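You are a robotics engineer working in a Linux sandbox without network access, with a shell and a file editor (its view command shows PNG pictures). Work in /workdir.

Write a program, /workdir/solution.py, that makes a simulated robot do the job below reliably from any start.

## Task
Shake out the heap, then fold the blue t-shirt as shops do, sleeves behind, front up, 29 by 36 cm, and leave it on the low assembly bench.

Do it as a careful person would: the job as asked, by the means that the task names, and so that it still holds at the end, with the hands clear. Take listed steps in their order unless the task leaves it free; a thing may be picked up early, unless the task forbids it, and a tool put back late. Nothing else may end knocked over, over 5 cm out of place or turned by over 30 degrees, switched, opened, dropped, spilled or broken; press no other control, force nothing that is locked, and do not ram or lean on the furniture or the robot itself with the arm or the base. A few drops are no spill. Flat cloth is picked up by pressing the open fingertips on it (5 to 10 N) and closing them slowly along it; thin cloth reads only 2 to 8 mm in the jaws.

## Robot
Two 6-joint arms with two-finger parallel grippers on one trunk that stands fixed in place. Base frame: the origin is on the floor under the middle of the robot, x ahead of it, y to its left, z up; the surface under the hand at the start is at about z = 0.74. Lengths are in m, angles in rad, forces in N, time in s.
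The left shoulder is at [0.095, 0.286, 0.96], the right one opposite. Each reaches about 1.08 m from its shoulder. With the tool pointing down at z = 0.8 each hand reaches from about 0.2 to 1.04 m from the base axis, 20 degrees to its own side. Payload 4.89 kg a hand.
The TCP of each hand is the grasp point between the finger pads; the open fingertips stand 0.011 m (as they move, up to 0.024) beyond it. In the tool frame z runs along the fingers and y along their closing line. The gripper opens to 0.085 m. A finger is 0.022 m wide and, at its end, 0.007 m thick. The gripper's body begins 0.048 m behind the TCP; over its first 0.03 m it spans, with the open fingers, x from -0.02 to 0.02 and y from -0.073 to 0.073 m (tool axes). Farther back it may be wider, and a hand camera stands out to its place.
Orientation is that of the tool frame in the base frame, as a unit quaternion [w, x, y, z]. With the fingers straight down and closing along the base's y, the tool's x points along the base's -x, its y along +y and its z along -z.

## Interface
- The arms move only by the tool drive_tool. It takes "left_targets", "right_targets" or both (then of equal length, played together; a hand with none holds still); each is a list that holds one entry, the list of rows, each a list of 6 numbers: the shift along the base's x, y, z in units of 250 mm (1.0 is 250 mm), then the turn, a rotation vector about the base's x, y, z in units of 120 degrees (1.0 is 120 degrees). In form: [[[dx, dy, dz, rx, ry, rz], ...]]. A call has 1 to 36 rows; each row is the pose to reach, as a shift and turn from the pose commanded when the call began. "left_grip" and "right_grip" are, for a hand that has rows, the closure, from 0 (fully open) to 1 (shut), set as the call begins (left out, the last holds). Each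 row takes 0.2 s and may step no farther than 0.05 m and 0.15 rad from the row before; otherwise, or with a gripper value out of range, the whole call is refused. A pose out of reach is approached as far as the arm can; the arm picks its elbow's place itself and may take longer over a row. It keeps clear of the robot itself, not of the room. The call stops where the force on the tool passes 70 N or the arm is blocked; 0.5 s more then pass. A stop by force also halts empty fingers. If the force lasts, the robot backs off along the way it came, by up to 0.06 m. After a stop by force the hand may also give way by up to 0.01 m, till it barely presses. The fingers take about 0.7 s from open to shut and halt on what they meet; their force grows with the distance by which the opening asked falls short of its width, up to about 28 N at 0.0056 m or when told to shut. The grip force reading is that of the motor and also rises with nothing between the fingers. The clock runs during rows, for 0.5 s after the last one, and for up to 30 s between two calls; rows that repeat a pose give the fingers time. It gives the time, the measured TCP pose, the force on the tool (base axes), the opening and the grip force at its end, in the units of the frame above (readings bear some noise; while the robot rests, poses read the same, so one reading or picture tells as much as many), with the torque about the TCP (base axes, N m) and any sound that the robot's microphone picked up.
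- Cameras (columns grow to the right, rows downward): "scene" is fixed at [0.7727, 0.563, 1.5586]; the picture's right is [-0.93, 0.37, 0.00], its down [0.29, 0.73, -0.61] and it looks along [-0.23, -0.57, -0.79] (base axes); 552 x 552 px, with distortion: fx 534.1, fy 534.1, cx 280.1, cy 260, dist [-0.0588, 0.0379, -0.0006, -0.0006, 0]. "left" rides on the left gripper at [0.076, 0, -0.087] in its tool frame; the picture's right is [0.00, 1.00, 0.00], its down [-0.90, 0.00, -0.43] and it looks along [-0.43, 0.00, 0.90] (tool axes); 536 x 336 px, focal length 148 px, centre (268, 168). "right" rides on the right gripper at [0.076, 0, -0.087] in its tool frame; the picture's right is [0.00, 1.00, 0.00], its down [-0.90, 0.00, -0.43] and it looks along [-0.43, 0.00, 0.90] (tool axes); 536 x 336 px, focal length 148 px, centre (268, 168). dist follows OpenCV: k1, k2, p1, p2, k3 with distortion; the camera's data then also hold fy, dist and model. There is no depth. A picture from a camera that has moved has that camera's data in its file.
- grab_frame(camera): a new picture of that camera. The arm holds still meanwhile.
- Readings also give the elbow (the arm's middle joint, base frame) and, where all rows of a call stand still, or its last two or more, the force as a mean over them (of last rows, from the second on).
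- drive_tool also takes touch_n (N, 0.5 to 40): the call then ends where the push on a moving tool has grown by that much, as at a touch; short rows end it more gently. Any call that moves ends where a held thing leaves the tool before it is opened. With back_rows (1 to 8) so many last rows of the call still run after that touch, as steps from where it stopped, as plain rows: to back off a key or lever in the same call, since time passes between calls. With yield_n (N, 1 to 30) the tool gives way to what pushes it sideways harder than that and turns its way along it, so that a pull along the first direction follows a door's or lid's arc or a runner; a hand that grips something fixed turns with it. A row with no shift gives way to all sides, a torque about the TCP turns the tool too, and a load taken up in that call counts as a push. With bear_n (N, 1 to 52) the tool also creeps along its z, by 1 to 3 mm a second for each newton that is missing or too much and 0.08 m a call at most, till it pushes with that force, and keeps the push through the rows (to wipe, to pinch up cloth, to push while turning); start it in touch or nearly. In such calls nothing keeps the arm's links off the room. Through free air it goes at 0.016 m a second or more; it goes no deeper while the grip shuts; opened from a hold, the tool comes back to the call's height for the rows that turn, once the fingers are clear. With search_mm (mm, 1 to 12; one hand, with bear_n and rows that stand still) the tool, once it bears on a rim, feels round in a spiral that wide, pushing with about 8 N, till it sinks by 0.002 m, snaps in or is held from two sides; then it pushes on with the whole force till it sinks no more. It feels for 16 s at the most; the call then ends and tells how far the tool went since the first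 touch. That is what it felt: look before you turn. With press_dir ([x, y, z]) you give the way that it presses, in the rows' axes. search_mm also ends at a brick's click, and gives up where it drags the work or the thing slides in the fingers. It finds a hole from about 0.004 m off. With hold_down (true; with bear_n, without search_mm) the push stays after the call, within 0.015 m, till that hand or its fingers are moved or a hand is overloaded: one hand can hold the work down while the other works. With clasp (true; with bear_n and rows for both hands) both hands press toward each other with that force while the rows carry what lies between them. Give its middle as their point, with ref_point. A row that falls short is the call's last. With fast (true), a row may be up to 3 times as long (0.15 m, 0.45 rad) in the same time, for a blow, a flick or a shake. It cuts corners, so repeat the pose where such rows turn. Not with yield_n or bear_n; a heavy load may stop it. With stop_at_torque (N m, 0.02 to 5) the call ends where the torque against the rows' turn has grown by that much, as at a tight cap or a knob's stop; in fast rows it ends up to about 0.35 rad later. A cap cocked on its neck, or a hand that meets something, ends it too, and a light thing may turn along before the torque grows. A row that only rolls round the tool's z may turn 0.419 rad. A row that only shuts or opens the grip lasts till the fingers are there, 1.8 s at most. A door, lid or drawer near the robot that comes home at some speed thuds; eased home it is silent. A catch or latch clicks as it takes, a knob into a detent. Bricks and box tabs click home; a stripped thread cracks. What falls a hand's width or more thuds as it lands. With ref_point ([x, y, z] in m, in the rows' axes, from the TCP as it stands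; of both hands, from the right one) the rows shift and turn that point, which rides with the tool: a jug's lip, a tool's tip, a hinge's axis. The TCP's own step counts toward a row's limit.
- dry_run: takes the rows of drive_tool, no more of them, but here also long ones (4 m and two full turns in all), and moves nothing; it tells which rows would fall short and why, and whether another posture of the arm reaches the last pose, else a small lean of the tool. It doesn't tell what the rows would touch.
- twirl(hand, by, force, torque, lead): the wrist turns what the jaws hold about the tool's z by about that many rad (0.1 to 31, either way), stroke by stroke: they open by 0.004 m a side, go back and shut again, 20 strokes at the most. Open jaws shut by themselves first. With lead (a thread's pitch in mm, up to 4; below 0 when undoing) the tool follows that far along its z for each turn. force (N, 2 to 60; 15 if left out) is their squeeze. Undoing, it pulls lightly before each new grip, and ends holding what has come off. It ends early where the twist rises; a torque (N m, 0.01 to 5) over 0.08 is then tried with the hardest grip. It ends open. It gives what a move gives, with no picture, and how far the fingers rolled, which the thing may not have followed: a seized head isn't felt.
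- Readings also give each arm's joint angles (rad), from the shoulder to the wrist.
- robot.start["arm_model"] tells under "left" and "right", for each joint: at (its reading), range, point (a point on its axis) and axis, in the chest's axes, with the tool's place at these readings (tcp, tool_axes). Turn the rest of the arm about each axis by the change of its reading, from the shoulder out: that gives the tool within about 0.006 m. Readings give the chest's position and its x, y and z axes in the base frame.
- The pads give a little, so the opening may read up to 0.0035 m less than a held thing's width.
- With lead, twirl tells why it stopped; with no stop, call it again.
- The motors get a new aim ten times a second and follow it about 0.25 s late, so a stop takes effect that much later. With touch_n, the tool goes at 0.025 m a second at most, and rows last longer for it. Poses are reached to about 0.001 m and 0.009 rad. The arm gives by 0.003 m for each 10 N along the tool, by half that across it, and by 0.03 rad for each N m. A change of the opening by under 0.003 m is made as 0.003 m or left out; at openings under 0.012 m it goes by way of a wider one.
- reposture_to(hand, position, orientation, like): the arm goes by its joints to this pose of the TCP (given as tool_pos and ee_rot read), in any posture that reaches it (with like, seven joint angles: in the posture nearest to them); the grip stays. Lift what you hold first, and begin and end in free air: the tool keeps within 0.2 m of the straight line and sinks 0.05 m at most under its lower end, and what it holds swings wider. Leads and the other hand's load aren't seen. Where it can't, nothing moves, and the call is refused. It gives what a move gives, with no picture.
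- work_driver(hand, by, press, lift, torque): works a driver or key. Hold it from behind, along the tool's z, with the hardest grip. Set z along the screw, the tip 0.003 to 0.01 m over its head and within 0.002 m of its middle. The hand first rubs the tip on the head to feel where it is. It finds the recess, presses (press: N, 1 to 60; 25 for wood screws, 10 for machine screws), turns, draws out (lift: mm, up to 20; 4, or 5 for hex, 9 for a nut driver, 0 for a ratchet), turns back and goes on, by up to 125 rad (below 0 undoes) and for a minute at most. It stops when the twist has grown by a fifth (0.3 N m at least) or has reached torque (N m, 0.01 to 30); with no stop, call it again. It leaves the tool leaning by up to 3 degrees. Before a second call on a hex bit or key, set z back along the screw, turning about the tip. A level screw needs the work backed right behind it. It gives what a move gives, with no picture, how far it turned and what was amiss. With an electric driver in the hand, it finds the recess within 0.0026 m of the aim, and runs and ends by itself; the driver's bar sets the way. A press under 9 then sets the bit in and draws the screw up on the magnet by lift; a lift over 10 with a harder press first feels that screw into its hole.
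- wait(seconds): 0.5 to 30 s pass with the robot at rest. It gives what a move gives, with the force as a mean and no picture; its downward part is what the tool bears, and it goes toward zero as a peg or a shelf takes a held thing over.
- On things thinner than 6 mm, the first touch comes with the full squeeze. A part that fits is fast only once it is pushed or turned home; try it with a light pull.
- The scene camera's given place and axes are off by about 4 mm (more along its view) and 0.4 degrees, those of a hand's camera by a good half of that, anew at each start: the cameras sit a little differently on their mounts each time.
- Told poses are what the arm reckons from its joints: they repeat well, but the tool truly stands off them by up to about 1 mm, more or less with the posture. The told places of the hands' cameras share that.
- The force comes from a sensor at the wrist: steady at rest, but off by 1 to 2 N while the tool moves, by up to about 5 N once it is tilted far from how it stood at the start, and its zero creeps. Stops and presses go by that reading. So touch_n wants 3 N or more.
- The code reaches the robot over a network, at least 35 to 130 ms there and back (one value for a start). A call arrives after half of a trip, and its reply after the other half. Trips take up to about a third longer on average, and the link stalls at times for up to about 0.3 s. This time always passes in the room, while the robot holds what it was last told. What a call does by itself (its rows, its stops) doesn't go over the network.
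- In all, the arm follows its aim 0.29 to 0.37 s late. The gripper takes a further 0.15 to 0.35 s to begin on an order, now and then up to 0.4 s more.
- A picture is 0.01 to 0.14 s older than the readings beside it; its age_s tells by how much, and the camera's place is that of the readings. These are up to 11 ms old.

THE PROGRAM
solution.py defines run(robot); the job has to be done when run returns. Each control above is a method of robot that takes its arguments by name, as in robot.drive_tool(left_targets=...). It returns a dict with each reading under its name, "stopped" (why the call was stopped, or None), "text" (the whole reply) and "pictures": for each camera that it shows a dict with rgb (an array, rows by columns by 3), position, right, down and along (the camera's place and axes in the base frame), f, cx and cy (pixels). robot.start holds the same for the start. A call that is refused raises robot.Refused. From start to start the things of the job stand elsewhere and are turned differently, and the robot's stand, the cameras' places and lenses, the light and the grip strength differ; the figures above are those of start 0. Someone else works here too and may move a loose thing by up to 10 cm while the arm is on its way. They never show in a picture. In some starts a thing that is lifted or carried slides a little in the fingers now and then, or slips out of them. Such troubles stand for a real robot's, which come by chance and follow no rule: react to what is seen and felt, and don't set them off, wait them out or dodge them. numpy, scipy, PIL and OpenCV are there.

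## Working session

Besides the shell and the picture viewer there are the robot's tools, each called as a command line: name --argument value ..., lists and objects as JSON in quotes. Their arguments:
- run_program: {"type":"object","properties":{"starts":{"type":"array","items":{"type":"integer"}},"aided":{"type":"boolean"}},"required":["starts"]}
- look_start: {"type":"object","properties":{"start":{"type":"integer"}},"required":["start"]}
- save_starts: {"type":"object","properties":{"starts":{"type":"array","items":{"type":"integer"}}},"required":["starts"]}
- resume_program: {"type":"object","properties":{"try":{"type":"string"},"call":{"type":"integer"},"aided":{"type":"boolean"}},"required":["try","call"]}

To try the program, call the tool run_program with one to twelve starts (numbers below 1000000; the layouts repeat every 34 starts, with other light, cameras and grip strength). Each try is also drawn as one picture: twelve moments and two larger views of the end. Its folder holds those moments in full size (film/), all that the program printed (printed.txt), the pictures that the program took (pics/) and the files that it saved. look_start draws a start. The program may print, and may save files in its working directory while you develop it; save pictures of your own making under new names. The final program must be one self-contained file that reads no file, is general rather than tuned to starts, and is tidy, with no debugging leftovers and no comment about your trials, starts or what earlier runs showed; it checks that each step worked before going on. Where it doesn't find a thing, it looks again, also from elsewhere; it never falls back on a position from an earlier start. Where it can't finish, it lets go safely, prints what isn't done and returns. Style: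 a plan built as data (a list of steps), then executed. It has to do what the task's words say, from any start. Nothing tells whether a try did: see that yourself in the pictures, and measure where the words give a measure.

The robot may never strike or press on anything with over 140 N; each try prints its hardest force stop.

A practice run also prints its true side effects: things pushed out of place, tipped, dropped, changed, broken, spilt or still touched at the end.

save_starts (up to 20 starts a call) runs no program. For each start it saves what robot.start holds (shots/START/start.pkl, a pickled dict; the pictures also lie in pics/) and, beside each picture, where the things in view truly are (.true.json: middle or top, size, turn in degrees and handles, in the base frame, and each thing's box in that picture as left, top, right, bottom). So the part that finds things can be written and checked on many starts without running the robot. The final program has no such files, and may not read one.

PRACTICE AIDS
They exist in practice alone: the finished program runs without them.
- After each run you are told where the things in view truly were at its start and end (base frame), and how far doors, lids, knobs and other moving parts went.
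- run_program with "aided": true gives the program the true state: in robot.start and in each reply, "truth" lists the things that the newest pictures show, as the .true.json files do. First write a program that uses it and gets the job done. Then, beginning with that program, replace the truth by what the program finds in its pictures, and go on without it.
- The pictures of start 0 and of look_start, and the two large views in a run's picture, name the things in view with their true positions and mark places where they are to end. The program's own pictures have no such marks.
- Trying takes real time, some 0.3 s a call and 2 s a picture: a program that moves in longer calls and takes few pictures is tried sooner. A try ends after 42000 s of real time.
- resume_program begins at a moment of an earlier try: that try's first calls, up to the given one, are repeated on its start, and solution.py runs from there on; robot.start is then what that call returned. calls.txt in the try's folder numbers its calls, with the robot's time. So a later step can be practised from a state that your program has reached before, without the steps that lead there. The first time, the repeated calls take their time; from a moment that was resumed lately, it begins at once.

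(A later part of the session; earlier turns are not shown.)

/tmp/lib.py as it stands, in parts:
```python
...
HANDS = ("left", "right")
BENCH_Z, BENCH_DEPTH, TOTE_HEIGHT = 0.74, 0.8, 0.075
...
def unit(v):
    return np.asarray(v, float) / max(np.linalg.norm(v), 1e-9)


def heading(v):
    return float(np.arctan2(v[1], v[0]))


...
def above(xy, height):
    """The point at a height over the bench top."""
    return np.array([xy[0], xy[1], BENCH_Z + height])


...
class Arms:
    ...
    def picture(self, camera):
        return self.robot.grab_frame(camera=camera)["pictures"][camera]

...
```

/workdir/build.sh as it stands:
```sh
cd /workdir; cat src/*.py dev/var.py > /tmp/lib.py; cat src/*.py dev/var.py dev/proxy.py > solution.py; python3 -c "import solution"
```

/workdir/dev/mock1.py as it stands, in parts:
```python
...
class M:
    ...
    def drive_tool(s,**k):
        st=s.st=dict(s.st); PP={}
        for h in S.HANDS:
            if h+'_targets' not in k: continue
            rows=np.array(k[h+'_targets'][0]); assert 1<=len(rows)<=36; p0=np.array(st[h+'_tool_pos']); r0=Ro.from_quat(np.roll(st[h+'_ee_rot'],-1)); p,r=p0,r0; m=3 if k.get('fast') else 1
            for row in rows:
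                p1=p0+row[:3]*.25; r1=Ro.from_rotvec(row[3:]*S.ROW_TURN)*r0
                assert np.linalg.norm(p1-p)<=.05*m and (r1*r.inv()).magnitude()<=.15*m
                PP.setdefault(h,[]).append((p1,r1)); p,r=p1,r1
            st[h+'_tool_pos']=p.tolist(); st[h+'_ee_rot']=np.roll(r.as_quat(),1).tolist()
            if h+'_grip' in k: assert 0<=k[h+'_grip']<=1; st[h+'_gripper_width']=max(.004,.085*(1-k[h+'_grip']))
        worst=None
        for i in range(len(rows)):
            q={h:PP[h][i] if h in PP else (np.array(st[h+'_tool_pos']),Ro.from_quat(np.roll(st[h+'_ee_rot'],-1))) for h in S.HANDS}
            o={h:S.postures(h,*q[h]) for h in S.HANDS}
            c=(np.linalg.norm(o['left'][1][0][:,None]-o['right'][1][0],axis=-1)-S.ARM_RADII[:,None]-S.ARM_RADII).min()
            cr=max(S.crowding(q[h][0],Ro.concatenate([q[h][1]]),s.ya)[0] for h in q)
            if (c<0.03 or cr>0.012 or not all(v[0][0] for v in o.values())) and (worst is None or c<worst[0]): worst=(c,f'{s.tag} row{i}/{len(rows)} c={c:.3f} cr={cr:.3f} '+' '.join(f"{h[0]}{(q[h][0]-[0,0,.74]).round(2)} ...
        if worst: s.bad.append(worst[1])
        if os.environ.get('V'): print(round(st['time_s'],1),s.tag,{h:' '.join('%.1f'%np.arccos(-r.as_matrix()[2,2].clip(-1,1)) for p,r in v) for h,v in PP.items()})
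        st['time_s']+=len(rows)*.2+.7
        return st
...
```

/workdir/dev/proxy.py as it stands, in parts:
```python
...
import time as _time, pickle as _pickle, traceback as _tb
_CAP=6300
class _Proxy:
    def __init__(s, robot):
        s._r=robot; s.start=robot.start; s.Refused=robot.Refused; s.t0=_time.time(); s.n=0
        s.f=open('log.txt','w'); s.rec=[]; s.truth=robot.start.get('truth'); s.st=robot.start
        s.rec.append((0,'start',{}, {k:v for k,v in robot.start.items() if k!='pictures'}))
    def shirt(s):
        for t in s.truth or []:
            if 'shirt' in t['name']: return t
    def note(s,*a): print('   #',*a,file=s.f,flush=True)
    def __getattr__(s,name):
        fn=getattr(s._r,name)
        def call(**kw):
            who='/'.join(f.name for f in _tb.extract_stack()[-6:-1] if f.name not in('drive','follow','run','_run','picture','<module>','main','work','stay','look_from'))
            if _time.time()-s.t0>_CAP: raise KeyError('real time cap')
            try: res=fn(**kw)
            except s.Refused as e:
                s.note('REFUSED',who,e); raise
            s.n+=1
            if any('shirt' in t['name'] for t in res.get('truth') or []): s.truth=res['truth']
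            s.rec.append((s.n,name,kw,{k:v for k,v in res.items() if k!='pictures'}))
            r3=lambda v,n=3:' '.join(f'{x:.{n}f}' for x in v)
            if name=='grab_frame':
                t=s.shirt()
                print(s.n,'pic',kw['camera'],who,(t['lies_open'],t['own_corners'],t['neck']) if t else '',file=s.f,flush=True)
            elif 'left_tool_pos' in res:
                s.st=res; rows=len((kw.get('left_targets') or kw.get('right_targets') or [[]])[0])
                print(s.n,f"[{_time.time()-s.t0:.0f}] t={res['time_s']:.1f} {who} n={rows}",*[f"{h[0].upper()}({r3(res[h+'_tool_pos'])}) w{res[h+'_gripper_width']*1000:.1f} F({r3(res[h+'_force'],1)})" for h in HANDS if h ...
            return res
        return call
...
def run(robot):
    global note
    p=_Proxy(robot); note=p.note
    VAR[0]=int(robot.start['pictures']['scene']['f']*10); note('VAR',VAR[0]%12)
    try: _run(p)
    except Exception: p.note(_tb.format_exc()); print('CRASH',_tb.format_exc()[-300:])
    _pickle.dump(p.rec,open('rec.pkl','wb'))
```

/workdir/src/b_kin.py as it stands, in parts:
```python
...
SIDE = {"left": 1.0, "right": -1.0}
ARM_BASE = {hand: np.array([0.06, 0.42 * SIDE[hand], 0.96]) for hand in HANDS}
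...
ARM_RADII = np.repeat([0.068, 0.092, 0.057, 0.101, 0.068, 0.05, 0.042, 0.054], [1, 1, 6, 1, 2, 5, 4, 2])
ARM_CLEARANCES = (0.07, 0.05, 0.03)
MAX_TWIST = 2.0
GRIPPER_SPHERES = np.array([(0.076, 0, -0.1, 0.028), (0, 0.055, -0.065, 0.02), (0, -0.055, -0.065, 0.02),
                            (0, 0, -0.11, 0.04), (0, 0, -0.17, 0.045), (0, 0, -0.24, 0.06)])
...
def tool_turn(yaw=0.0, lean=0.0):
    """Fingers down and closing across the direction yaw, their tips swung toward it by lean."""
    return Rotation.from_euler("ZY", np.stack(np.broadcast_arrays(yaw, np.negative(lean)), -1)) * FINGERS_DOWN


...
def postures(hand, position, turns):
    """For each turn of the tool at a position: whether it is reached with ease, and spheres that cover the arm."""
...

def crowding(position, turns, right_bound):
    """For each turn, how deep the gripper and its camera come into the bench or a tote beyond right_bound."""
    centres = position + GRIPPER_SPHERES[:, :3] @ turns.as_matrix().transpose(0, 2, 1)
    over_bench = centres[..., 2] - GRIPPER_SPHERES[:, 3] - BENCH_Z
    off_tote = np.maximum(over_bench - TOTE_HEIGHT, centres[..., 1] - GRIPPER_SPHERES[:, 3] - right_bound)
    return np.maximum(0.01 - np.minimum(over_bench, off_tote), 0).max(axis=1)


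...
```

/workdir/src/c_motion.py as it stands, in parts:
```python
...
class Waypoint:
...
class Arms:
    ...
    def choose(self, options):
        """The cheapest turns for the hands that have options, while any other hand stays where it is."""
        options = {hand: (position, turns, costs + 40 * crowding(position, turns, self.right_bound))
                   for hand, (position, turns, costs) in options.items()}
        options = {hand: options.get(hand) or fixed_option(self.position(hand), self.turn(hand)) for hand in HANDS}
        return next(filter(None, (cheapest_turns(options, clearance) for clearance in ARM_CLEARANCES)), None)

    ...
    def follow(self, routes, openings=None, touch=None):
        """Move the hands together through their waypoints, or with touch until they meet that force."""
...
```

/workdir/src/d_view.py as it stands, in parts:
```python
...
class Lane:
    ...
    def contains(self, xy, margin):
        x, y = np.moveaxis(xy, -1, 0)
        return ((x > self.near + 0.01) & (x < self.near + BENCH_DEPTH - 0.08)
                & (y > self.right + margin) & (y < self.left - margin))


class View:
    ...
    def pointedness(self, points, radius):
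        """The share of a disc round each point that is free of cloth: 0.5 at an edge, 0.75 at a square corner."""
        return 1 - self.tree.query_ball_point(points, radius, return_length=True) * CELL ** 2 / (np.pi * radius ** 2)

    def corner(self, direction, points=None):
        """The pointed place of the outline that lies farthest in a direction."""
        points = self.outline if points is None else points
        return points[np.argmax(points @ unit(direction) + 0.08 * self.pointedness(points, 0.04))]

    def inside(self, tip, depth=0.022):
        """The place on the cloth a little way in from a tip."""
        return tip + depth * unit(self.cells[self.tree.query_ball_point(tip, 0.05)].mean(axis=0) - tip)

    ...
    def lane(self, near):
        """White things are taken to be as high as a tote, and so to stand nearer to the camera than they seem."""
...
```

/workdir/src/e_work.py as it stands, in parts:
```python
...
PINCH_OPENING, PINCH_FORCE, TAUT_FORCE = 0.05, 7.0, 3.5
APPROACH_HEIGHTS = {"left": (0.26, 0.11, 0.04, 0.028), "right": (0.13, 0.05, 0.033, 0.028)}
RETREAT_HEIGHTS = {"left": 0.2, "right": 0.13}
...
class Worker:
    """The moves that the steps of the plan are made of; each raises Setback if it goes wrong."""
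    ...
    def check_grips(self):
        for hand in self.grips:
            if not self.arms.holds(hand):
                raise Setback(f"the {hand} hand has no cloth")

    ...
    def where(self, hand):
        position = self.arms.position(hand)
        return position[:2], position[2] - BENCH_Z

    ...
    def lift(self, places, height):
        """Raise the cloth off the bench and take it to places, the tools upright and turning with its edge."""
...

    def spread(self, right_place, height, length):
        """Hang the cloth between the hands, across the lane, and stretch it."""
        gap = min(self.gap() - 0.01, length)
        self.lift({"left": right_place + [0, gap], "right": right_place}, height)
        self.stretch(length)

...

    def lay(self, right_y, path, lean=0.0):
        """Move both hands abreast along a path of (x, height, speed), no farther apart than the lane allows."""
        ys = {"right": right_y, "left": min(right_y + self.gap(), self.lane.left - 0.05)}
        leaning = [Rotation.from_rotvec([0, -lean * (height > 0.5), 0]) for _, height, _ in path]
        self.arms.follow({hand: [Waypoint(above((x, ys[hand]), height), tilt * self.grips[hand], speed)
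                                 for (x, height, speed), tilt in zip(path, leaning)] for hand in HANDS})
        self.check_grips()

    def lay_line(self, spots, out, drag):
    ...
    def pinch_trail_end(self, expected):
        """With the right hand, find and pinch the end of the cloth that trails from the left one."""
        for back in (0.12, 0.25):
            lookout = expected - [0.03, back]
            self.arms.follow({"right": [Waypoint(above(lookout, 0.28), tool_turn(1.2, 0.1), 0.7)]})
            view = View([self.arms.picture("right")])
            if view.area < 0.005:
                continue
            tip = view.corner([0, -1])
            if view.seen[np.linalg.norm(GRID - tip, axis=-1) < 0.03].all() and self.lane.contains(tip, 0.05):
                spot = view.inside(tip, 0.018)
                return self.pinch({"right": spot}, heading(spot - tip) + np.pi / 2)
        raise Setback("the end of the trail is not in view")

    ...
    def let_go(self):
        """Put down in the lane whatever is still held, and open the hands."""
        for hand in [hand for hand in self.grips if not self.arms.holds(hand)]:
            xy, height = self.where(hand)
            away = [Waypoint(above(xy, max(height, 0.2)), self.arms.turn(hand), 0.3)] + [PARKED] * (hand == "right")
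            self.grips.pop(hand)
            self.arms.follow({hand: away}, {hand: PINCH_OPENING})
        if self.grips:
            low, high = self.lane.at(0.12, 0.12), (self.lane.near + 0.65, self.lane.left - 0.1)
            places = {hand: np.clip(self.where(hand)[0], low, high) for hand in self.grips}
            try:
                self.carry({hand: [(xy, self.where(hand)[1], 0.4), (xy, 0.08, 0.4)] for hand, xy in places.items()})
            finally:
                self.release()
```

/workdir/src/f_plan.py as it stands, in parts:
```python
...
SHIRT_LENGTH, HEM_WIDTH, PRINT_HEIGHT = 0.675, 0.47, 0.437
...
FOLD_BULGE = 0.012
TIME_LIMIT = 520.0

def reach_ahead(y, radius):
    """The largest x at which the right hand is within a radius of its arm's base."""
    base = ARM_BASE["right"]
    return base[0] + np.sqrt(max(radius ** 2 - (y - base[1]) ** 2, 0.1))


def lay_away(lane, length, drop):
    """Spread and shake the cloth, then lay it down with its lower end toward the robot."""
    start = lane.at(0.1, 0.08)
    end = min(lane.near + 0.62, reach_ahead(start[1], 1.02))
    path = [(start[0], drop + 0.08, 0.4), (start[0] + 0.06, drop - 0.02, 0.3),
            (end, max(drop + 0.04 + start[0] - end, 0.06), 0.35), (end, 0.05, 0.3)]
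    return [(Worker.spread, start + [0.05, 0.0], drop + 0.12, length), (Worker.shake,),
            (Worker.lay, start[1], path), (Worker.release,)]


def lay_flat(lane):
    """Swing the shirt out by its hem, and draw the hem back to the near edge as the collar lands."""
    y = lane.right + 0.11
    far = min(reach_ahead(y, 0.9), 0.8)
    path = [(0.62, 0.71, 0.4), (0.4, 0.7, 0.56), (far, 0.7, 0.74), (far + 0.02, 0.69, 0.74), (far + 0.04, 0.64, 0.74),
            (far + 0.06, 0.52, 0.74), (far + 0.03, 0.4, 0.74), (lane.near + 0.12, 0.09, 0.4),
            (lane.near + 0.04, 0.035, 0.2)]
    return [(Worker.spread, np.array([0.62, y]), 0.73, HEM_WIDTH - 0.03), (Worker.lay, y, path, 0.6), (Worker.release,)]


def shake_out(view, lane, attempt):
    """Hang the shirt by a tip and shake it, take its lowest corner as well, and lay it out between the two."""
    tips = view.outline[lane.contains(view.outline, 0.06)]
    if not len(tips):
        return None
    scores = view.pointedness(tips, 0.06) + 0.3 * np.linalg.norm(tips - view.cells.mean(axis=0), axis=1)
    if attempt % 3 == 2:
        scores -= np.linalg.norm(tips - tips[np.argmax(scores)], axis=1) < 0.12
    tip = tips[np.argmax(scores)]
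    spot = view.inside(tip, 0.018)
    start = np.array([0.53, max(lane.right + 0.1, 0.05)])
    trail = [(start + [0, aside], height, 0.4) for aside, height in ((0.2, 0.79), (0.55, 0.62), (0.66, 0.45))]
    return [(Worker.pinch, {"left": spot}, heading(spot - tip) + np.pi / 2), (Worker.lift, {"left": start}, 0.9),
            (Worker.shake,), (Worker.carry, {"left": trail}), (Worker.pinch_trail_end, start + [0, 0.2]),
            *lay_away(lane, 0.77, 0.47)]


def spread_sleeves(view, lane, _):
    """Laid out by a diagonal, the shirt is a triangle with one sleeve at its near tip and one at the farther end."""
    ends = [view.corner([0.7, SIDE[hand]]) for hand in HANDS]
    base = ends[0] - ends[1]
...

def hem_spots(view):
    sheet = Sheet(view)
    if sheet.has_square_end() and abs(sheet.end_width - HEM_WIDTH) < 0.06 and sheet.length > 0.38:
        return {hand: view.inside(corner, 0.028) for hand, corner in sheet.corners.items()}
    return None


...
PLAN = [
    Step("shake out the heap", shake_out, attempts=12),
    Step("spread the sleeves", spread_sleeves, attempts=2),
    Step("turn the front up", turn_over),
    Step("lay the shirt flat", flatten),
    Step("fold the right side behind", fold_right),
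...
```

View /workdir/runs/007_start1/film.png

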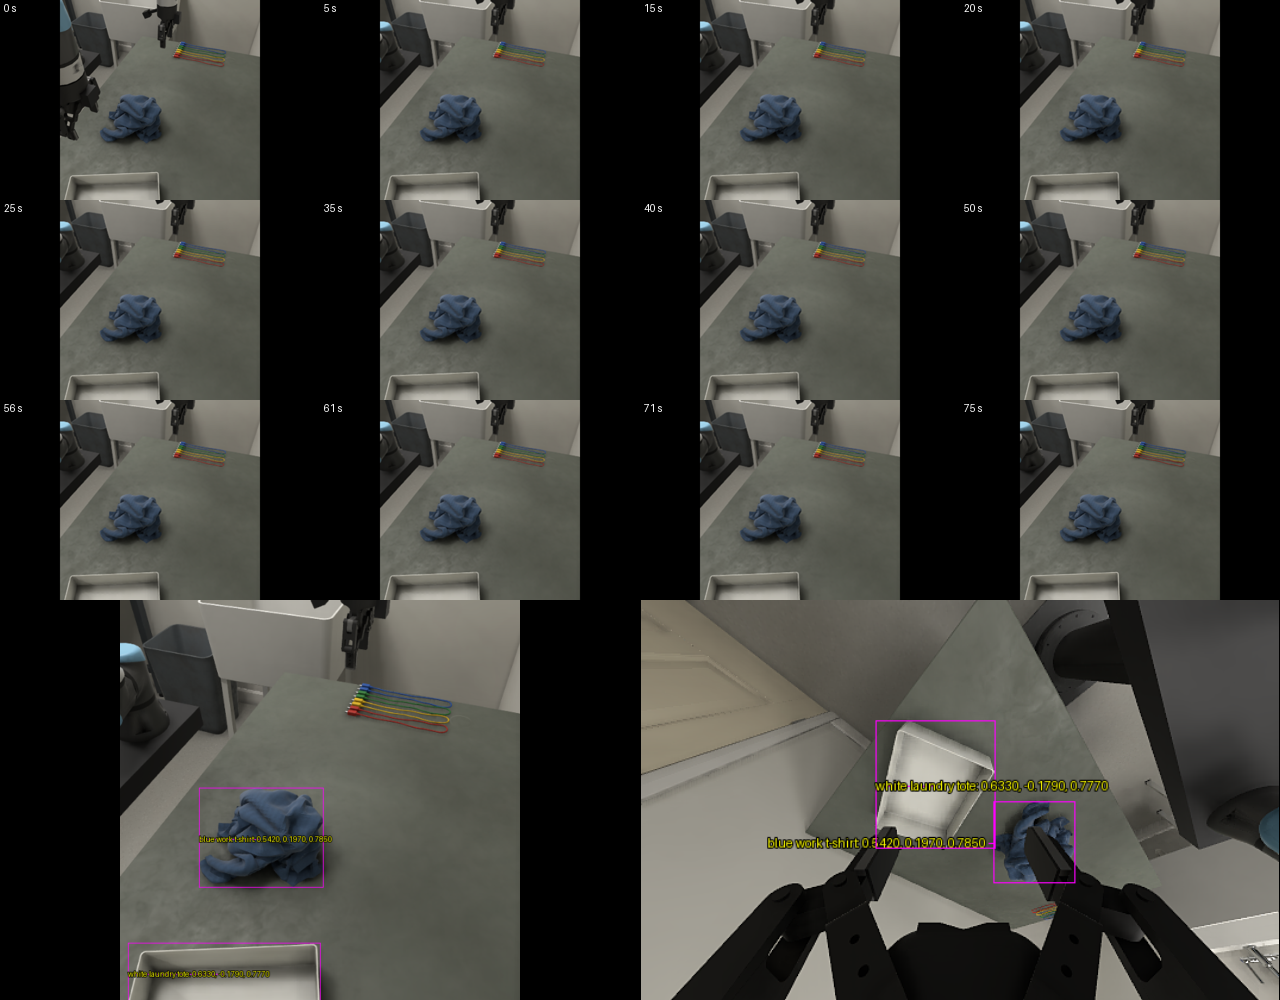

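```bash
cd /workdir; cp -r src /tmp/src_before; python3 - <<'E'
import re
def sub(f,a,b):
    s=open(f).read(); assert s.count(a)==1,(f,a,s.count(a)); open(f,'w').write(s.replace(a,b))
sub('src/b_kin.py','''def crowding(position, turns, right_bound):
    """For each turn, how deep the gripper and its camera come into the bench or a tote beyond right_bound."""
    centres = position + GRIPPER_SPHERES[:, :3] @ turns.as_matrix().transpose(0, 2, 1)
    over_bench = centres[..., 2] - GRIPPER_SPHERES[:, 3] - BENCH_Z
    off_tote = np.maximum(over_bench - TOTE_HEIGHT, centres[..., 1] - GRIPPER_SPHERES[:, 3] - right_bound)
''','''def crowding(hand, position, turns, right_bound):
    """For each turn, how deep the gripper, its camera or the wrist come into the bench or a tote beyond right_bound."""
    gripper = position + GRIPPER_SPHERES[:, :3] @ turns.as_matrix().transpose(0, 2, 1)
    centres = np.concatenate([gripper, postures(hand, position, turns)[1][:, WRIST_SPHERES]], axis=1)
    radii = np.r_[GRIPPER_SPHERES[:, 3], ARM_RADII[WRIST_SPHERES] + 0.015]
    over_bench = centres[..., 2] - radii - BENCH_Z
    off_tote = np.maximum(over_bench - TOTE_HEIGHT, centres[..., 1] - radii - right_bound)
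''')
sub('src/b_kin.py','ARM_CLEARANCES =','WRIST_SPHERES = slice(14, 17)\nARM_CLEARANCES =')
sub('src/b_kin.py','MAX_TWIST = 2.0','MAX_TWIST, LOW_REACH = 2.0, 0.985')
sub('src/c_motion.py','crowding(position, turns, self.right_bound)','crowding(hand, position, turns, self.right_bound)')
sub('dev/mock1.py','S.crowding(q[h][0]','S.crowding(h,q[h][0]')

sub('src/e_work.py','''    def spread(self, right_place, height, length):
        """Hang the cloth between the hands, across the lane, and stretch it."""
        gap = min(self.gap() - 0.01, length)
        self.lift({"left": right_place + [0, gap], "right": right_place}, height)
''','''    def spread(self, middle, height, length):
        """Hang the cloth between the hands, across the lane, and stretch it."""
        gap = min(self.gap() - 0.01, length)
        self.lift({hand: np.add(middle, [0, SIDE[hand] * gap / 2]) for hand in HANDS}, height)
''')
sub('src/e_work.py','''    def lay(self, right_y, path, lean=0.0):
        """Move both hands abreast along a path of (x, height, speed), no farther apart than the lane allows."""
        ys = {"right": right_y, "left": min(right_y + self.gap(), self.lane.left - 0.05)}
        leaning = [Rotation.from_rotvec([0, -lean * (height > 0.5), 0]) for _, height, _ in path]
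        self.arms.follow({hand: [Waypoint(above((x, ys[hand]), height), tilt * self.grips[hand], speed)
                                 for (x, height, speed), tilt in zip(path, leaning)] for hand in HANDS})
        self.check_grips()
''','''    def lay(self, path, lean=0.0):
        """Move both hands abreast along a path of (x, height, speed); on their way down they close in to the lane."""
        routes = {}
        for hand in HANDS:
            y = self.where(hand)[0][1]
            ys = np.clip(y, self.lane.right + LANE_MARGIN, self.lane.left - LANE_MARGIN), y
            routes[hand] = [Waypoint(above((x, np.interp(height, (0.06, 0.45), ys)), height),
                                     Rotation.from_rotvec([0, -lean * (height > 0.5), 0]) * self.grips[hand], speed)
                            for x, height, speed in path]
        self.arms.follow(routes)
        self.check_grips()
''')
sub('src/e_work.py','APPROACH_HEIGHTS =','LANE_MARGIN = 0.075\nAPPROACH_HEIGHTS =')
sub('src/e_work.py','''        for back in (0.12, 0.25):
            lookout = expected - [0.03, back]
            self.arms.follow({"right": [Waypoint(above(lookout, 0.28), tool_turn(1.2, 0.1), 0.7)]})
''','''        for back in (0.14, 0.0):
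            lookout = expected - [0.03, back]
            self.arms.follow({"right": [Waypoint(above(lookout, 0.28), tool_turn(1.2, 0.4), 0.7)]})
''')
sub('src/e_work.py','self.lane.contains(tip, 0.05):','self.lane.contains(tip, 0.03):')
sub('src/e_work.py','self.lane.left - 0.1)\n','self.lane.left - 0.15)\n')

s=open('src/f_plan.py').read()
a=s.index('def lay_away'); b=s.index('def hem_spots')
s=s[:a]+'''def lay_away(lane, length, drop):
    """Spread and shake the cloth, which hangs by drop, then lay it down with its lower end toward the robot."""
    middle = min((lane.right + lane.left) / 2, lane.right + LANE_MARGIN + length / 2)
    end = min(lane.near + 0.66, reach_ahead(lane.right + LANE_MARGIN, LOW_REACH - 0.02))
    landing = max(end - drop + 0.06, lane.near + 0.1)
    path = [(landing, drop, 0.35), (end, drop + landing - end, 0.35), (end, 0.05, 0.3)]
    return [(Worker.spread, (max(landing - 0.15, 0.29), middle), drop + 0.11, length), (Worker.shake,),
            (Worker.lay, path), (Worker.release,)]


def lay_flat(lane):
    """Swing the shirt out by its hem, and draw the hem back to the near edge as the collar lands."""
    y = lane.right + 0.11
    far = min(reach_ahead(y, 0.9), 0.8)
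    path = [(0.62, 0.71, 0.4), (0.4, 0.7, 0.56), (far, 0.7, 0.74), (far + 0.02, 0.69, 0.74), (far + 0.04, 0.64, 0.74),
            (far + 0.06, 0.52, 0.74), (far + 0.03, 0.4, 0.74), (lane.near + 0.12, 0.09, 0.4),
            (lane.near + 0.04, 0.035, 0.2)]
    return [(Worker.spread, (0.62, y + 0.22), 0.73, HEM_WIDTH - 0.03), (Worker.lay, path, 0.6), (Worker.release,)]


def shake_out(view, lane, attempt):
    """Hang the shirt by a tip and shake it, take its lowest corner as well, and lay it out between the two."""
    tips = view.outline[lane.contains(view.outline, 0.06)]
    if not len(tips):
        return None
    offsets = tips - view.cells.mean(axis=0)
    scores = view.pointedness(tips, 0.06) + 0.3 * np.linalg.norm(offsets, axis=1)
    if attempt:
        scores += offsets @ LANDS_FIRST
    if attempt % 3 == 2:
        scores -= np.linalg.norm(tips - tips[np.argmax(scores)], axis=1) < 0.12
    tip = tips[np.argmax(scores)]
    spot = view.inside(tip, 0.018)
    start = np.array([lane.near + 0.2, min(max(lane.right - 0.06, 0.0), lane.left - 0.78)])
    trail = [(start + [0, aside], height, 0.4) for aside, height in ((0.1, 0.87), (0.56, 0.43), (0.66, 0.38))]
    return [(Worker.pinch, {"left": spot}, heading(spot - tip) + np.pi / 2), (Worker.lift, {"left": start}, 0.9),
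            (Worker.shake,), (Worker.carry, {"left": trail}), (Worker.pinch_trail_end, start + [0, 0.25]),
            *lay_away(lane, 0.77, 0.48)]


def sleeve_end(view, ends):
    """Of the two ends of the triangle's base, the index of the blunter one."""
    return int(np.argmin(view.pointedness(ends, 0.3)))


def spread_sleeves(view, lane, _):
    """Laid out by a diagonal, the shirt is a triangle with one sleeve at its near tip and one at the blunter end."""
    ends = [view.corner([0.7, SIDE[hand]]) for hand in HANDS]
    base = ends[0] - ends[1]
    nearward = unit([-base[1], base[0]])
    depths = (view.cells - ends[0]) @ nearward
    if view.area < 0.15 or np.linalg.norm(base) < 0.5 or depths.max() < 0.3:
        return None
    if np.ptp(view.cells[depths > depths.max() - 0.1] @ unit(base)) < 0.42:
        index = sleeve_end(view, ends)
        ends = [ends[index], view.corner(nearward + 0.4 * unit(ends[1 - index] - ends[index]))]
    if np.linalg.norm(ends[0] - ends[1]) < 0.48:
        return None
    ends.sort(key=lambda end: -end[1])
    return [(Worker.pinch, {hand: view.inside(view.nearest_in_reach(hand, end)) for hand, end in zip(HANDS, ends)}),
            *lay_away(lane, 0.68, 0.55)]


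'''+s[b:]
s=s.replace('TIME_LIMIT =','LANDS_FIRST = np.array([-0.4, -0.2])\nTIME_LIMIT =')
open('src/f_plan.py','w').write(s)
sub('src/d_view.py','''    def inside(self''','''    def nearest_in_reach(self, hand, place):
        beyond = np.maximum(np.linalg.norm(self.outline - ARM_BASE[hand][:2], axis=1) - LOW_REACH, 0)
        return self.outline[np.argmin(np.linalg.norm(self.outline - place, axis=1) + 10 * beyond)]

    def inside(self''')
E
sh build.sh; time python3 dev/mock1.py 0 ; python3 dev/mock1.py $(seq 1 33)
```

```text
0 [ 0.24 -0.11  0.73] shake_out 32 spread_sle 20 spread_sle 20 turn_over 34 flatten 18 fold_right 12 fold_left 13 fold_acros 13
cpu 4.8086936473846436
1 [ 0.29 -0.03  0.73]
2 [0.24 0.01 0.83]
3 [ 0.24 -0.04  0.83]
4 [ 0.29 -0.06  0.78]
5 [0.24 0.   0.83]
6 [ 0.24 -0.    0.83]
7 [0.24 0.   0.83]
8 [0.24 0.02 0.83]
9 [ 0.29 -0.08  0.73]
10 [0.24 0.12 0.93]
11 [0.29 0.   0.78]
12 [0.24 0.05 0.83]
     triB-right:spread row8/12 c=0.029 cr=0.000 l[0.46 0.72 0.52] r[0.32 0.29 0.49]
13 [ 0.24 -0.05  0.78]
14 [0.24 0.03 0.83]
15 [0.24 0.01 0.78]
16 [0.24 0.04 0.83]
17 [ 0.29 -0.05  0.73]
18 [0.24 0.03 0.78]
19 [0.24 0.05 0.83]
20 [0.34 0.04 0.83]
21 [ 0.29 -0.02  0.73]
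22 [ 0.29 -0.02  0.73]
23 [ 0.24 -0.    0.78]
24 [0.24 0.07 0.83]
     triB-right:spread row8/12 c=0.026 cr=0.000 l[0.46 0.72 0.52] r[0.32 0.29 0.49]
25 [0.24 0.06 0.83]
     triB-right:spread row8/12 c=0.028 cr=0.000 l[0.46 0.72 0.52] r[0.32 0.29 0.49]
26 [0.29 0.07 0.83]
27 [0.24 0.08 0.88]
28 [0.24 0.07 0.83]
     triB-right:spread row8/12 c=0.027 cr=0.000 l[0.46 0.72 0.52] r[0.32 0.29 0.49]
29 [0.34 0.11 0.93]
30 [0.24 0.15 0.88]
     Tback:spread row9/12 c=0.165 cr=0.000 l[0.63 0.63 0.68]X r[0.59 0.29 0.67]X
     Tback:spread row6/20 c=0.209 cr=0.000 l[0.62 0.68 0.73]X r[0.62 0.29 0.73]X
     Tback:release row5/7 c=0.071 cr=0.020 l[0.27 0.7  0.18] r[0.27 0.27 0.12]
     Tfront:release row5/6 c=0.070 cr=0.018 l[0.27 0.69 0.2 ] r[0.27 0.27 0.13]
     flat:survey row0/10 c=0.087 cr=0.000 l[0.29 0.68 0.22] r[0.28 0.24 0.14]X
31 [ 0.24 -0.07  0.83]
32 [ 0.29 -0.14  0.73]
33 [0.24 0.04 0.83]
cpu 4.79732608795166
real	0m5.730s
user	0m5.037s
sys	0m0.227s
```

```bash
cd /workdir; python3 - <<'E'
def sub(f,a,b):
    s=open(f).read(); assert s.count(a)==1,(f,a,s.count(a)); open(f,'w').write(s.replace(a,b))
sub('src/f_plan.py','''    path = [(0.62, 0.71, 0.4), (0.4, 0.7, 0.56), (far, 0.7, 0.74),''','''    start = min(far - 0.12, 0.62)
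    path = [(start, 0.71, 0.4), (start - 0.22, 0.7, 0.56), (far, 0.7, 0.74),''')
sub('src/f_plan.py','''(Worker.spread, (0.62, y + 0.22)''','''(Worker.spread, (start, y + 0.22)''')
sub('dev/proxy.py','''    global note
    p=_Proxy(robot); note=p.note''','''    global note,P
    P=p=_Proxy(robot); note=p.note''')
sub('dev/proxy.py','_CAP=6300','_CAP=10000')
sub('dev/proxy.py','''class _Proxy:''','''_sleeve_end=sleeve_end
def sleeve_end(view, ends):
    if not P.truth: return _sleeve_end(view,ends)
    oc=np.array(P.shirt()['own_corners'])[:,:2]
    d=[np.linalg.norm(oc[2:]-e,axis=1).min()-np.linalg.norm(oc[:2]-e,axis=1).min() for e in ends]
    note('sleeve_end mine',_sleeve_end(view,ends),'true',int(np.argmin(d)),view.pointedness(ends,0.3).round(3))
    return int(np.argmin(d))
def _wrap(name,before):
    f=getattr(Worker,name)
    def g(self,*a,**k):
        before(self,*a,**k); return f(self,*a,**k)
    g.__name__=name; setattr(Worker,name,g)
def _pinch(self,spots,closing=None):
    if P.truth and P.shirt():
        oc=np.array(P.shirt()['own_corners'])[:,:2]
        note('spots',{h:(np.round(s,3).tolist(),np.linalg.norm(oc-s,axis=1).round(2).tolist()) for h,s in spots.items()})
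_wrap('pinch',_pinch)
for _n in ('lay','lay_line','pinch_trail_end'): _wrap(_n,lambda self,*a,**k:self.arms.picture('scene'))
_next_step=next_step
_count=Counter()
def next_step(view,lane,attempts):
    step,moves=_next_step(view,lane,attempts)
    note('STEP',step.name,np.round([lane.near,lane.right,lane.left],3),'area',round(view.area,3),'print',view.shows_print)
    _count[step.name]+=1
    if _count[step.name]>3 or (step is PLAN[0] and (_count[PLAN[2].name] or _count[PLAN[3].name])): raise KeyError('dev abort')
    return step,moves
class _Proxy:''')
sub('dev/proxy.py',"'stay','look_from')","'stay','look_from','g','<lambda>')")
E
sh build.sh; python3 dev/mock1.py 30 29 10 0; python3 -c "import solution"
```

```text
30 [0.24 0.15 0.88]
     Tback:release row5/7 c=0.071 cr=0.020 l[0.27 0.7  0.18] r[0.27 0.27 0.12]
     Tfront:release row5/6 c=0.070 cr=0.018 l[0.27 0.69 0.2 ] r[0.27 0.27 0.13]
     flat:survey row0/10 c=0.087 cr=0.000 l[0.29 0.68 0.22] r[0.28 0.24 0.14]X
29 [0.34 0.11 0.93]
10 [0.24 0.12 0.93]
0 [ 0.24 -0.11  0.73]
cpu 4.7256245613098145
```

run_program --starts '[2,7,3,12,17,25]' --aided true

```text
start 2: the program ran to its end; ended at 246 s after 120 calls; force stops 0; side effects: none; picture: runs/011_start2/film.png
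truly, at the start (base frame, m): low assembly bench top [0.635, 0.38, 0.74], turned -90.0 degrees; blue work t-shirt middle [0.496, 0.288, 0.785], its own corners (two of the hem, then the upper outer ends) [[0.396, 0.333, 0.742], [0.431, 0.313, 0.742], [0.399, 0.185, 0.755], [0.41, 0.243, 0.742]], the middle of its top edge [0.563, 0.269, 0.807], 13% lying open; white laundry tote middle [0.537, -0.112, 0.777], turned -173.0 degrees; red plug middle [0.524, 0.838, 0.747], turned -90.0 degrees; red plug middle [0.524, 0.862, 0.747], turned -90.0 degrees
truly, at the end (base frame, m): low assembly bench top [0.635, 0.38, 0.74], turned -90.0 degrees; blue work t-shirt middle [0.589, 0.243, 0.749], its own corners (two of the hem, then the upper outer ends) [[0.212, 0.382, 0.74], [0.264, 0.152, 0.748], [0.761, 0.19, 0.741], [0.746, 0.247, 0.743]], the middle of its top edge [0.895, 0.249, 0.742], 54% lying open; white laundry tote middle [0.537, -0.112, 0.777], turned -173.0 degrees
2 s: shake out the heap
48 s: spread the sleeves
84 s: spread the sleeves
  broken off: the right hand has no cloth
107 s: shake out the heap
156 s: lay the shirt flat
179 s: lay the shirt flat
204 s: fold the right side behind
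224 s: fold the left side behind
CRASH ine 894, in next_step
    if _count[step.name]>3 or (step is PLAN[0] and (_count[PLAN[2].name] or _count[PLAN[3].name])): raise KeyError('dev abort')
                                                                                                    ^^^^^^^^^^^^^^^^^^^^^^^^^^^
KeyError: 'dev abort'

start 7: the program ran to its end; ended at 146 s after 73 calls; force stops 0; side effects: none; picture: runs/011_start7/film.png
truly, at the start (base frame, m): low assembly bench top [0.635, 0.38, 0.74], turned -90.0 degrees; blue work t-shirt middle [0.492, 0.297, 0.785], its own corners (two of the hem, then the upper outer ends) [[0.363, 0.297, 0.746], [0.501, 0.321, 0.742], [0.39, 0.175, 0.741], [0.414, 0.361, 0.741]], the middle of its top edge [0.622, 0.269, 0.745], 13% lying open; white laundry tote middle [0.756, -0.11, 0.777], turned -177.0 degrees
truly, at the end (base frame, m): low assembly bench top [0.635, 0.38, 0.74], turned -90.0 degrees; blue work t-shirt middle [0.568, 0.318, 0.747], its own corners (two of the hem, then the upper outer ends) [[0.277, 0.543, 0.753], [0.26, 0.074, 0.753], [0.766, 0.174, 0.741], [0.768, 0.505, 0.756]], the middle of its top edge [0.86, 0.301, 0.742], 73% lying open
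1 s: shake out the heap
50 s: spread the sleeves
  broken off: the left hand has no cloth
70 s: spread the sleeves
96 s: turn the front up
CRASH ine 894, in next_step
    if _count[step.name]>3 or (step is PLAN[0] and (_count[PLAN[2].name] or _count[PLAN[3].name])): raise KeyError('dev abort')
                                                                                                    ^^^^^^^^^^^^^^^^^^^^^^^^^^^
KeyError: 'dev abort'

start 3: the program ran to its end; ended at 260 s after 133 calls; force stops 0; side effects: none; picture: runs/011_start3/film.png
truly, at the start (base frame, m): low assembly bench top [0.635, 0.38, 0.74], turned -90.0 degrees; blue work t-shirt middle [0.494, 0.272, 0.785], its own corners (two of the hem, then the upper outer ends) [[0.594, 0.227, 0.742], [0.559, 0.247, 0.742], [0.591, 0.375, 0.755], [0.58, 0.317, 0.742]], the middle of its top edge [0.427, 0.291, 0.807], 12% lying open; white laundry tote middle [0.524, -0.147, 0.777], turned 178.0 degrees
truly, at the end (base frame, m): low assembly bench top [0.635, 0.38, 0.74], turned -90.0 degrees; blue work t-shirt middle [0.492, 0.209, 0.753], its own corners (two of the hem, then the upper outer ends) [[0.541, 0.384, 0.741], [0.588, 0.043, 0.746], [0.606, 0.151, 0.743], [0.573, 0.285, 0.741]], the middle of its top edge [0.674, 0.238, 0.744], 35% lying open; white laundry tote middle [0.524, -0.147, 0.777], turned 178.0 degrees
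2 s: shake out the heap
46 s: spread the sleeves
77 s: turn the front up
123 s: turn the front up
167 s: lay the shirt flat
192 s: fold the right side behind
215 s: fold the left side behind
240 s: fold the hem behind
CRASH ine 894, in next_step
    if _count[step.name]>3 or (step is PLAN[0] and (_count[PLAN[2].name] or _count[PLAN[3].name])): raise KeyError('dev abort')
                                                                                                    ^^^^^^^^^^^^^^^^^^^^^^^^^^^
KeyError: 'dev abort'

start 12: the program ran to its end; ended at 209 s after 106 calls; force stops 0; side effects: none; picture: runs/011_start12/film.png
truly, at the start (base frame, m): low assembly bench top [0.635, 0.38, 0.74], turned -90.0 degrees; blue work t-shirt middle [0.492, 0.297, 0.785], its own corners (two of the hem, then the upper outer ends) [[0.363, 0.297, 0.746], [0.501, 0.321, 0.742], [0.39, 0.175, 0.741], [0.414, 0.361, 0.741]], the middle of its top edge [0.622, 0.269, 0.745], 13% lying open; white laundry tote middle [0.506, -0.076, 0.777], turned 170.0 degrees; red plug middle [0.524, 0.838, 0.747], turned -90.0 degrees
truly, at the end (base frame, m): low assembly bench top [0.635, 0.38, 0.74], turned -90.0 degrees; blue work t-shirt middle [0.459, 0.319, 0.752], its own corners (two of the hem, then the upper outer ends) [[0.509, 0.546, 0.742], [0.59, 0.226, 0.754], [0.564, 0.275, 0.754], [0.551, 0.349, 0.746]], the middle of its top edge [0.643, 0.32, 0.742], 33% lying open; white laundry tote middle [0.506, -0.076, 0.777], turned 170.0 degrees
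2 s: shake out the heap
49 s: spread the sleeves
78 s: turn the front up
126 s: lay the shirt flat
148 s: fold the right side behind
168 s: fold the left side behind
188 s: fold the hem behind
CRASH ine 894, in next_step
    if _count[step.name]>3 or (step is PLAN[0] and (_count[PLAN[2].name] or _count[PLAN[3].name])): raise KeyError('dev abort')
                                                                                                    ^^^^^^^^^^^^^^^^^^^^^^^^^^^
KeyError: 'dev abort'

start 17: the program ran to its end; ended at 270 s after 125 calls; force stops 0; side effects: work tee is still touched; picture: runs/011_start17/film.png
truly, at the start (base frame, m): low assembly bench top [0.685, 0.28, 0.74], turned -90.0 degrees; blue work t-shirt middle [0.546, 0.188, 0.785], its own corners (two of the hem, then the upper outer ends) [[0.446, 0.234, 0.742], [0.481, 0.213, 0.742], [0.449, 0.085, 0.755], [0.46, 0.143, 0.742]], the middle of its top edge [0.613, 0.169, 0.807], 13% lying open; white laundry tote middle [0.768, -0.204, 0.777], turned -157.0 degrees
truly, at the end (base frame, m): low assembly bench top [0.685, 0.28, 0.74], turned -90.0 degrees; blue work t-shirt middle [0.603, 0.283, 0.749], its own corners (two of the hem, then the upper outer ends) [[0.321, 0.501, 0.783], [0.31, 0.093, 0.77], [0.759, 0.025, 0.741], [0.788, 0.512, 0.747]], the middle of its top edge [0.901, 0.3, 0.745], 70% lying open; red plug middle [0.574, 0.738, 0.747], turned -90.0 degrees; red plug middle [0.574, 0.762, 0.747], turned -90.0 degrees; yellow plug middle [0.574, 0.785, 0.747], turned -90.0 degrees; yellow plug middle [0.574, 0.809, 0.747], turned -90.0 degrees; green plug middle [0.574, 0.832, 0.747], turned -90.0 degrees; green plug middle [0.574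, 0.856, 0.747], turned -90.0 degrees
2 s: shake out the heap
46 s: shake out the heap
96 s: shake out the heap
146 s: spread the sleeves
175 s: turn the front up
223 s: turn the front up
CRASH e
    self.readings = self.robot.drive_tool(**options)
                    ~~~~~~~~~~~~~~~~~~~~~^^^^^^^^^^^
  File "solution.py", line 909, in call
    if _time.time()-s.t0>_CAP: raise KeyError('real time cap')
                               ^^^^^^^^^^^^^^^^^^^^^^^^^^^^^^^
KeyError: 'real time cap'

start 25: the program ran to its end; ended at 284 s after 134 calls; force stops 0; side effects: work tee is still touched; picture: runs/011_start25/film.png
truly, at the start (base frame, m): low assembly bench top [0.635, 0.38, 0.74], turned -90.0 degrees; blue work t-shirt middle [0.494, 0.272, 0.785], its own corners (two of the hem, then the upper outer ends) [[0.594, 0.227, 0.742], [0.559, 0.247, 0.742], [0.591, 0.375, 0.755], [0.58, 0.317, 0.742]], the middle of its top edge [0.427, 0.291, 0.807], 12% lying open; white laundry tote middle [0.521, -0.061, 0.777], turned 174.0 degrees
truly, at the end (base frame, m): low assembly bench top [0.635, 0.38, 0.74], turned -90.0 degrees; blue work t-shirt middle [0.586, 0.219, 0.788], its own corners (two of the hem, then the upper outer ends) [[0.249, 0.333, 0.791], [0.244, 0.238, 0.748], [0.782, 0.215, 0.741], [0.785, 0.265, 0.765]], the middle of its top edge [0.891, 0.19, 0.788], 31% lying open; white laundry tote middle [0.521, -0.061, 0.777], turned 174.0 degrees
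2 s: shake out the heap
49 s: spread the sleeves
80 s: turn the front up
125 s: turn the front up
174 s: spread the sleeves
201 s: lay the shirt flat
226 s: lay the shirt flat
249 s: fold the right side behind
271 s: fold the left side behind
CRASH rn self.robot.grab_frame(camera=camera)["pictures"][camera]
           ~~~~~~~~~~~~~~~~~~~~~^^^^^^^^^^^^^^^
  File "solution.py", line 909, in call
    if _time.time()-s.t0>_CAP: raise KeyError('real time cap')
                               ^^^^^^^^^^^^^^^^^^^^^^^^^^^^^^^
KeyError: 'real time cap'
```

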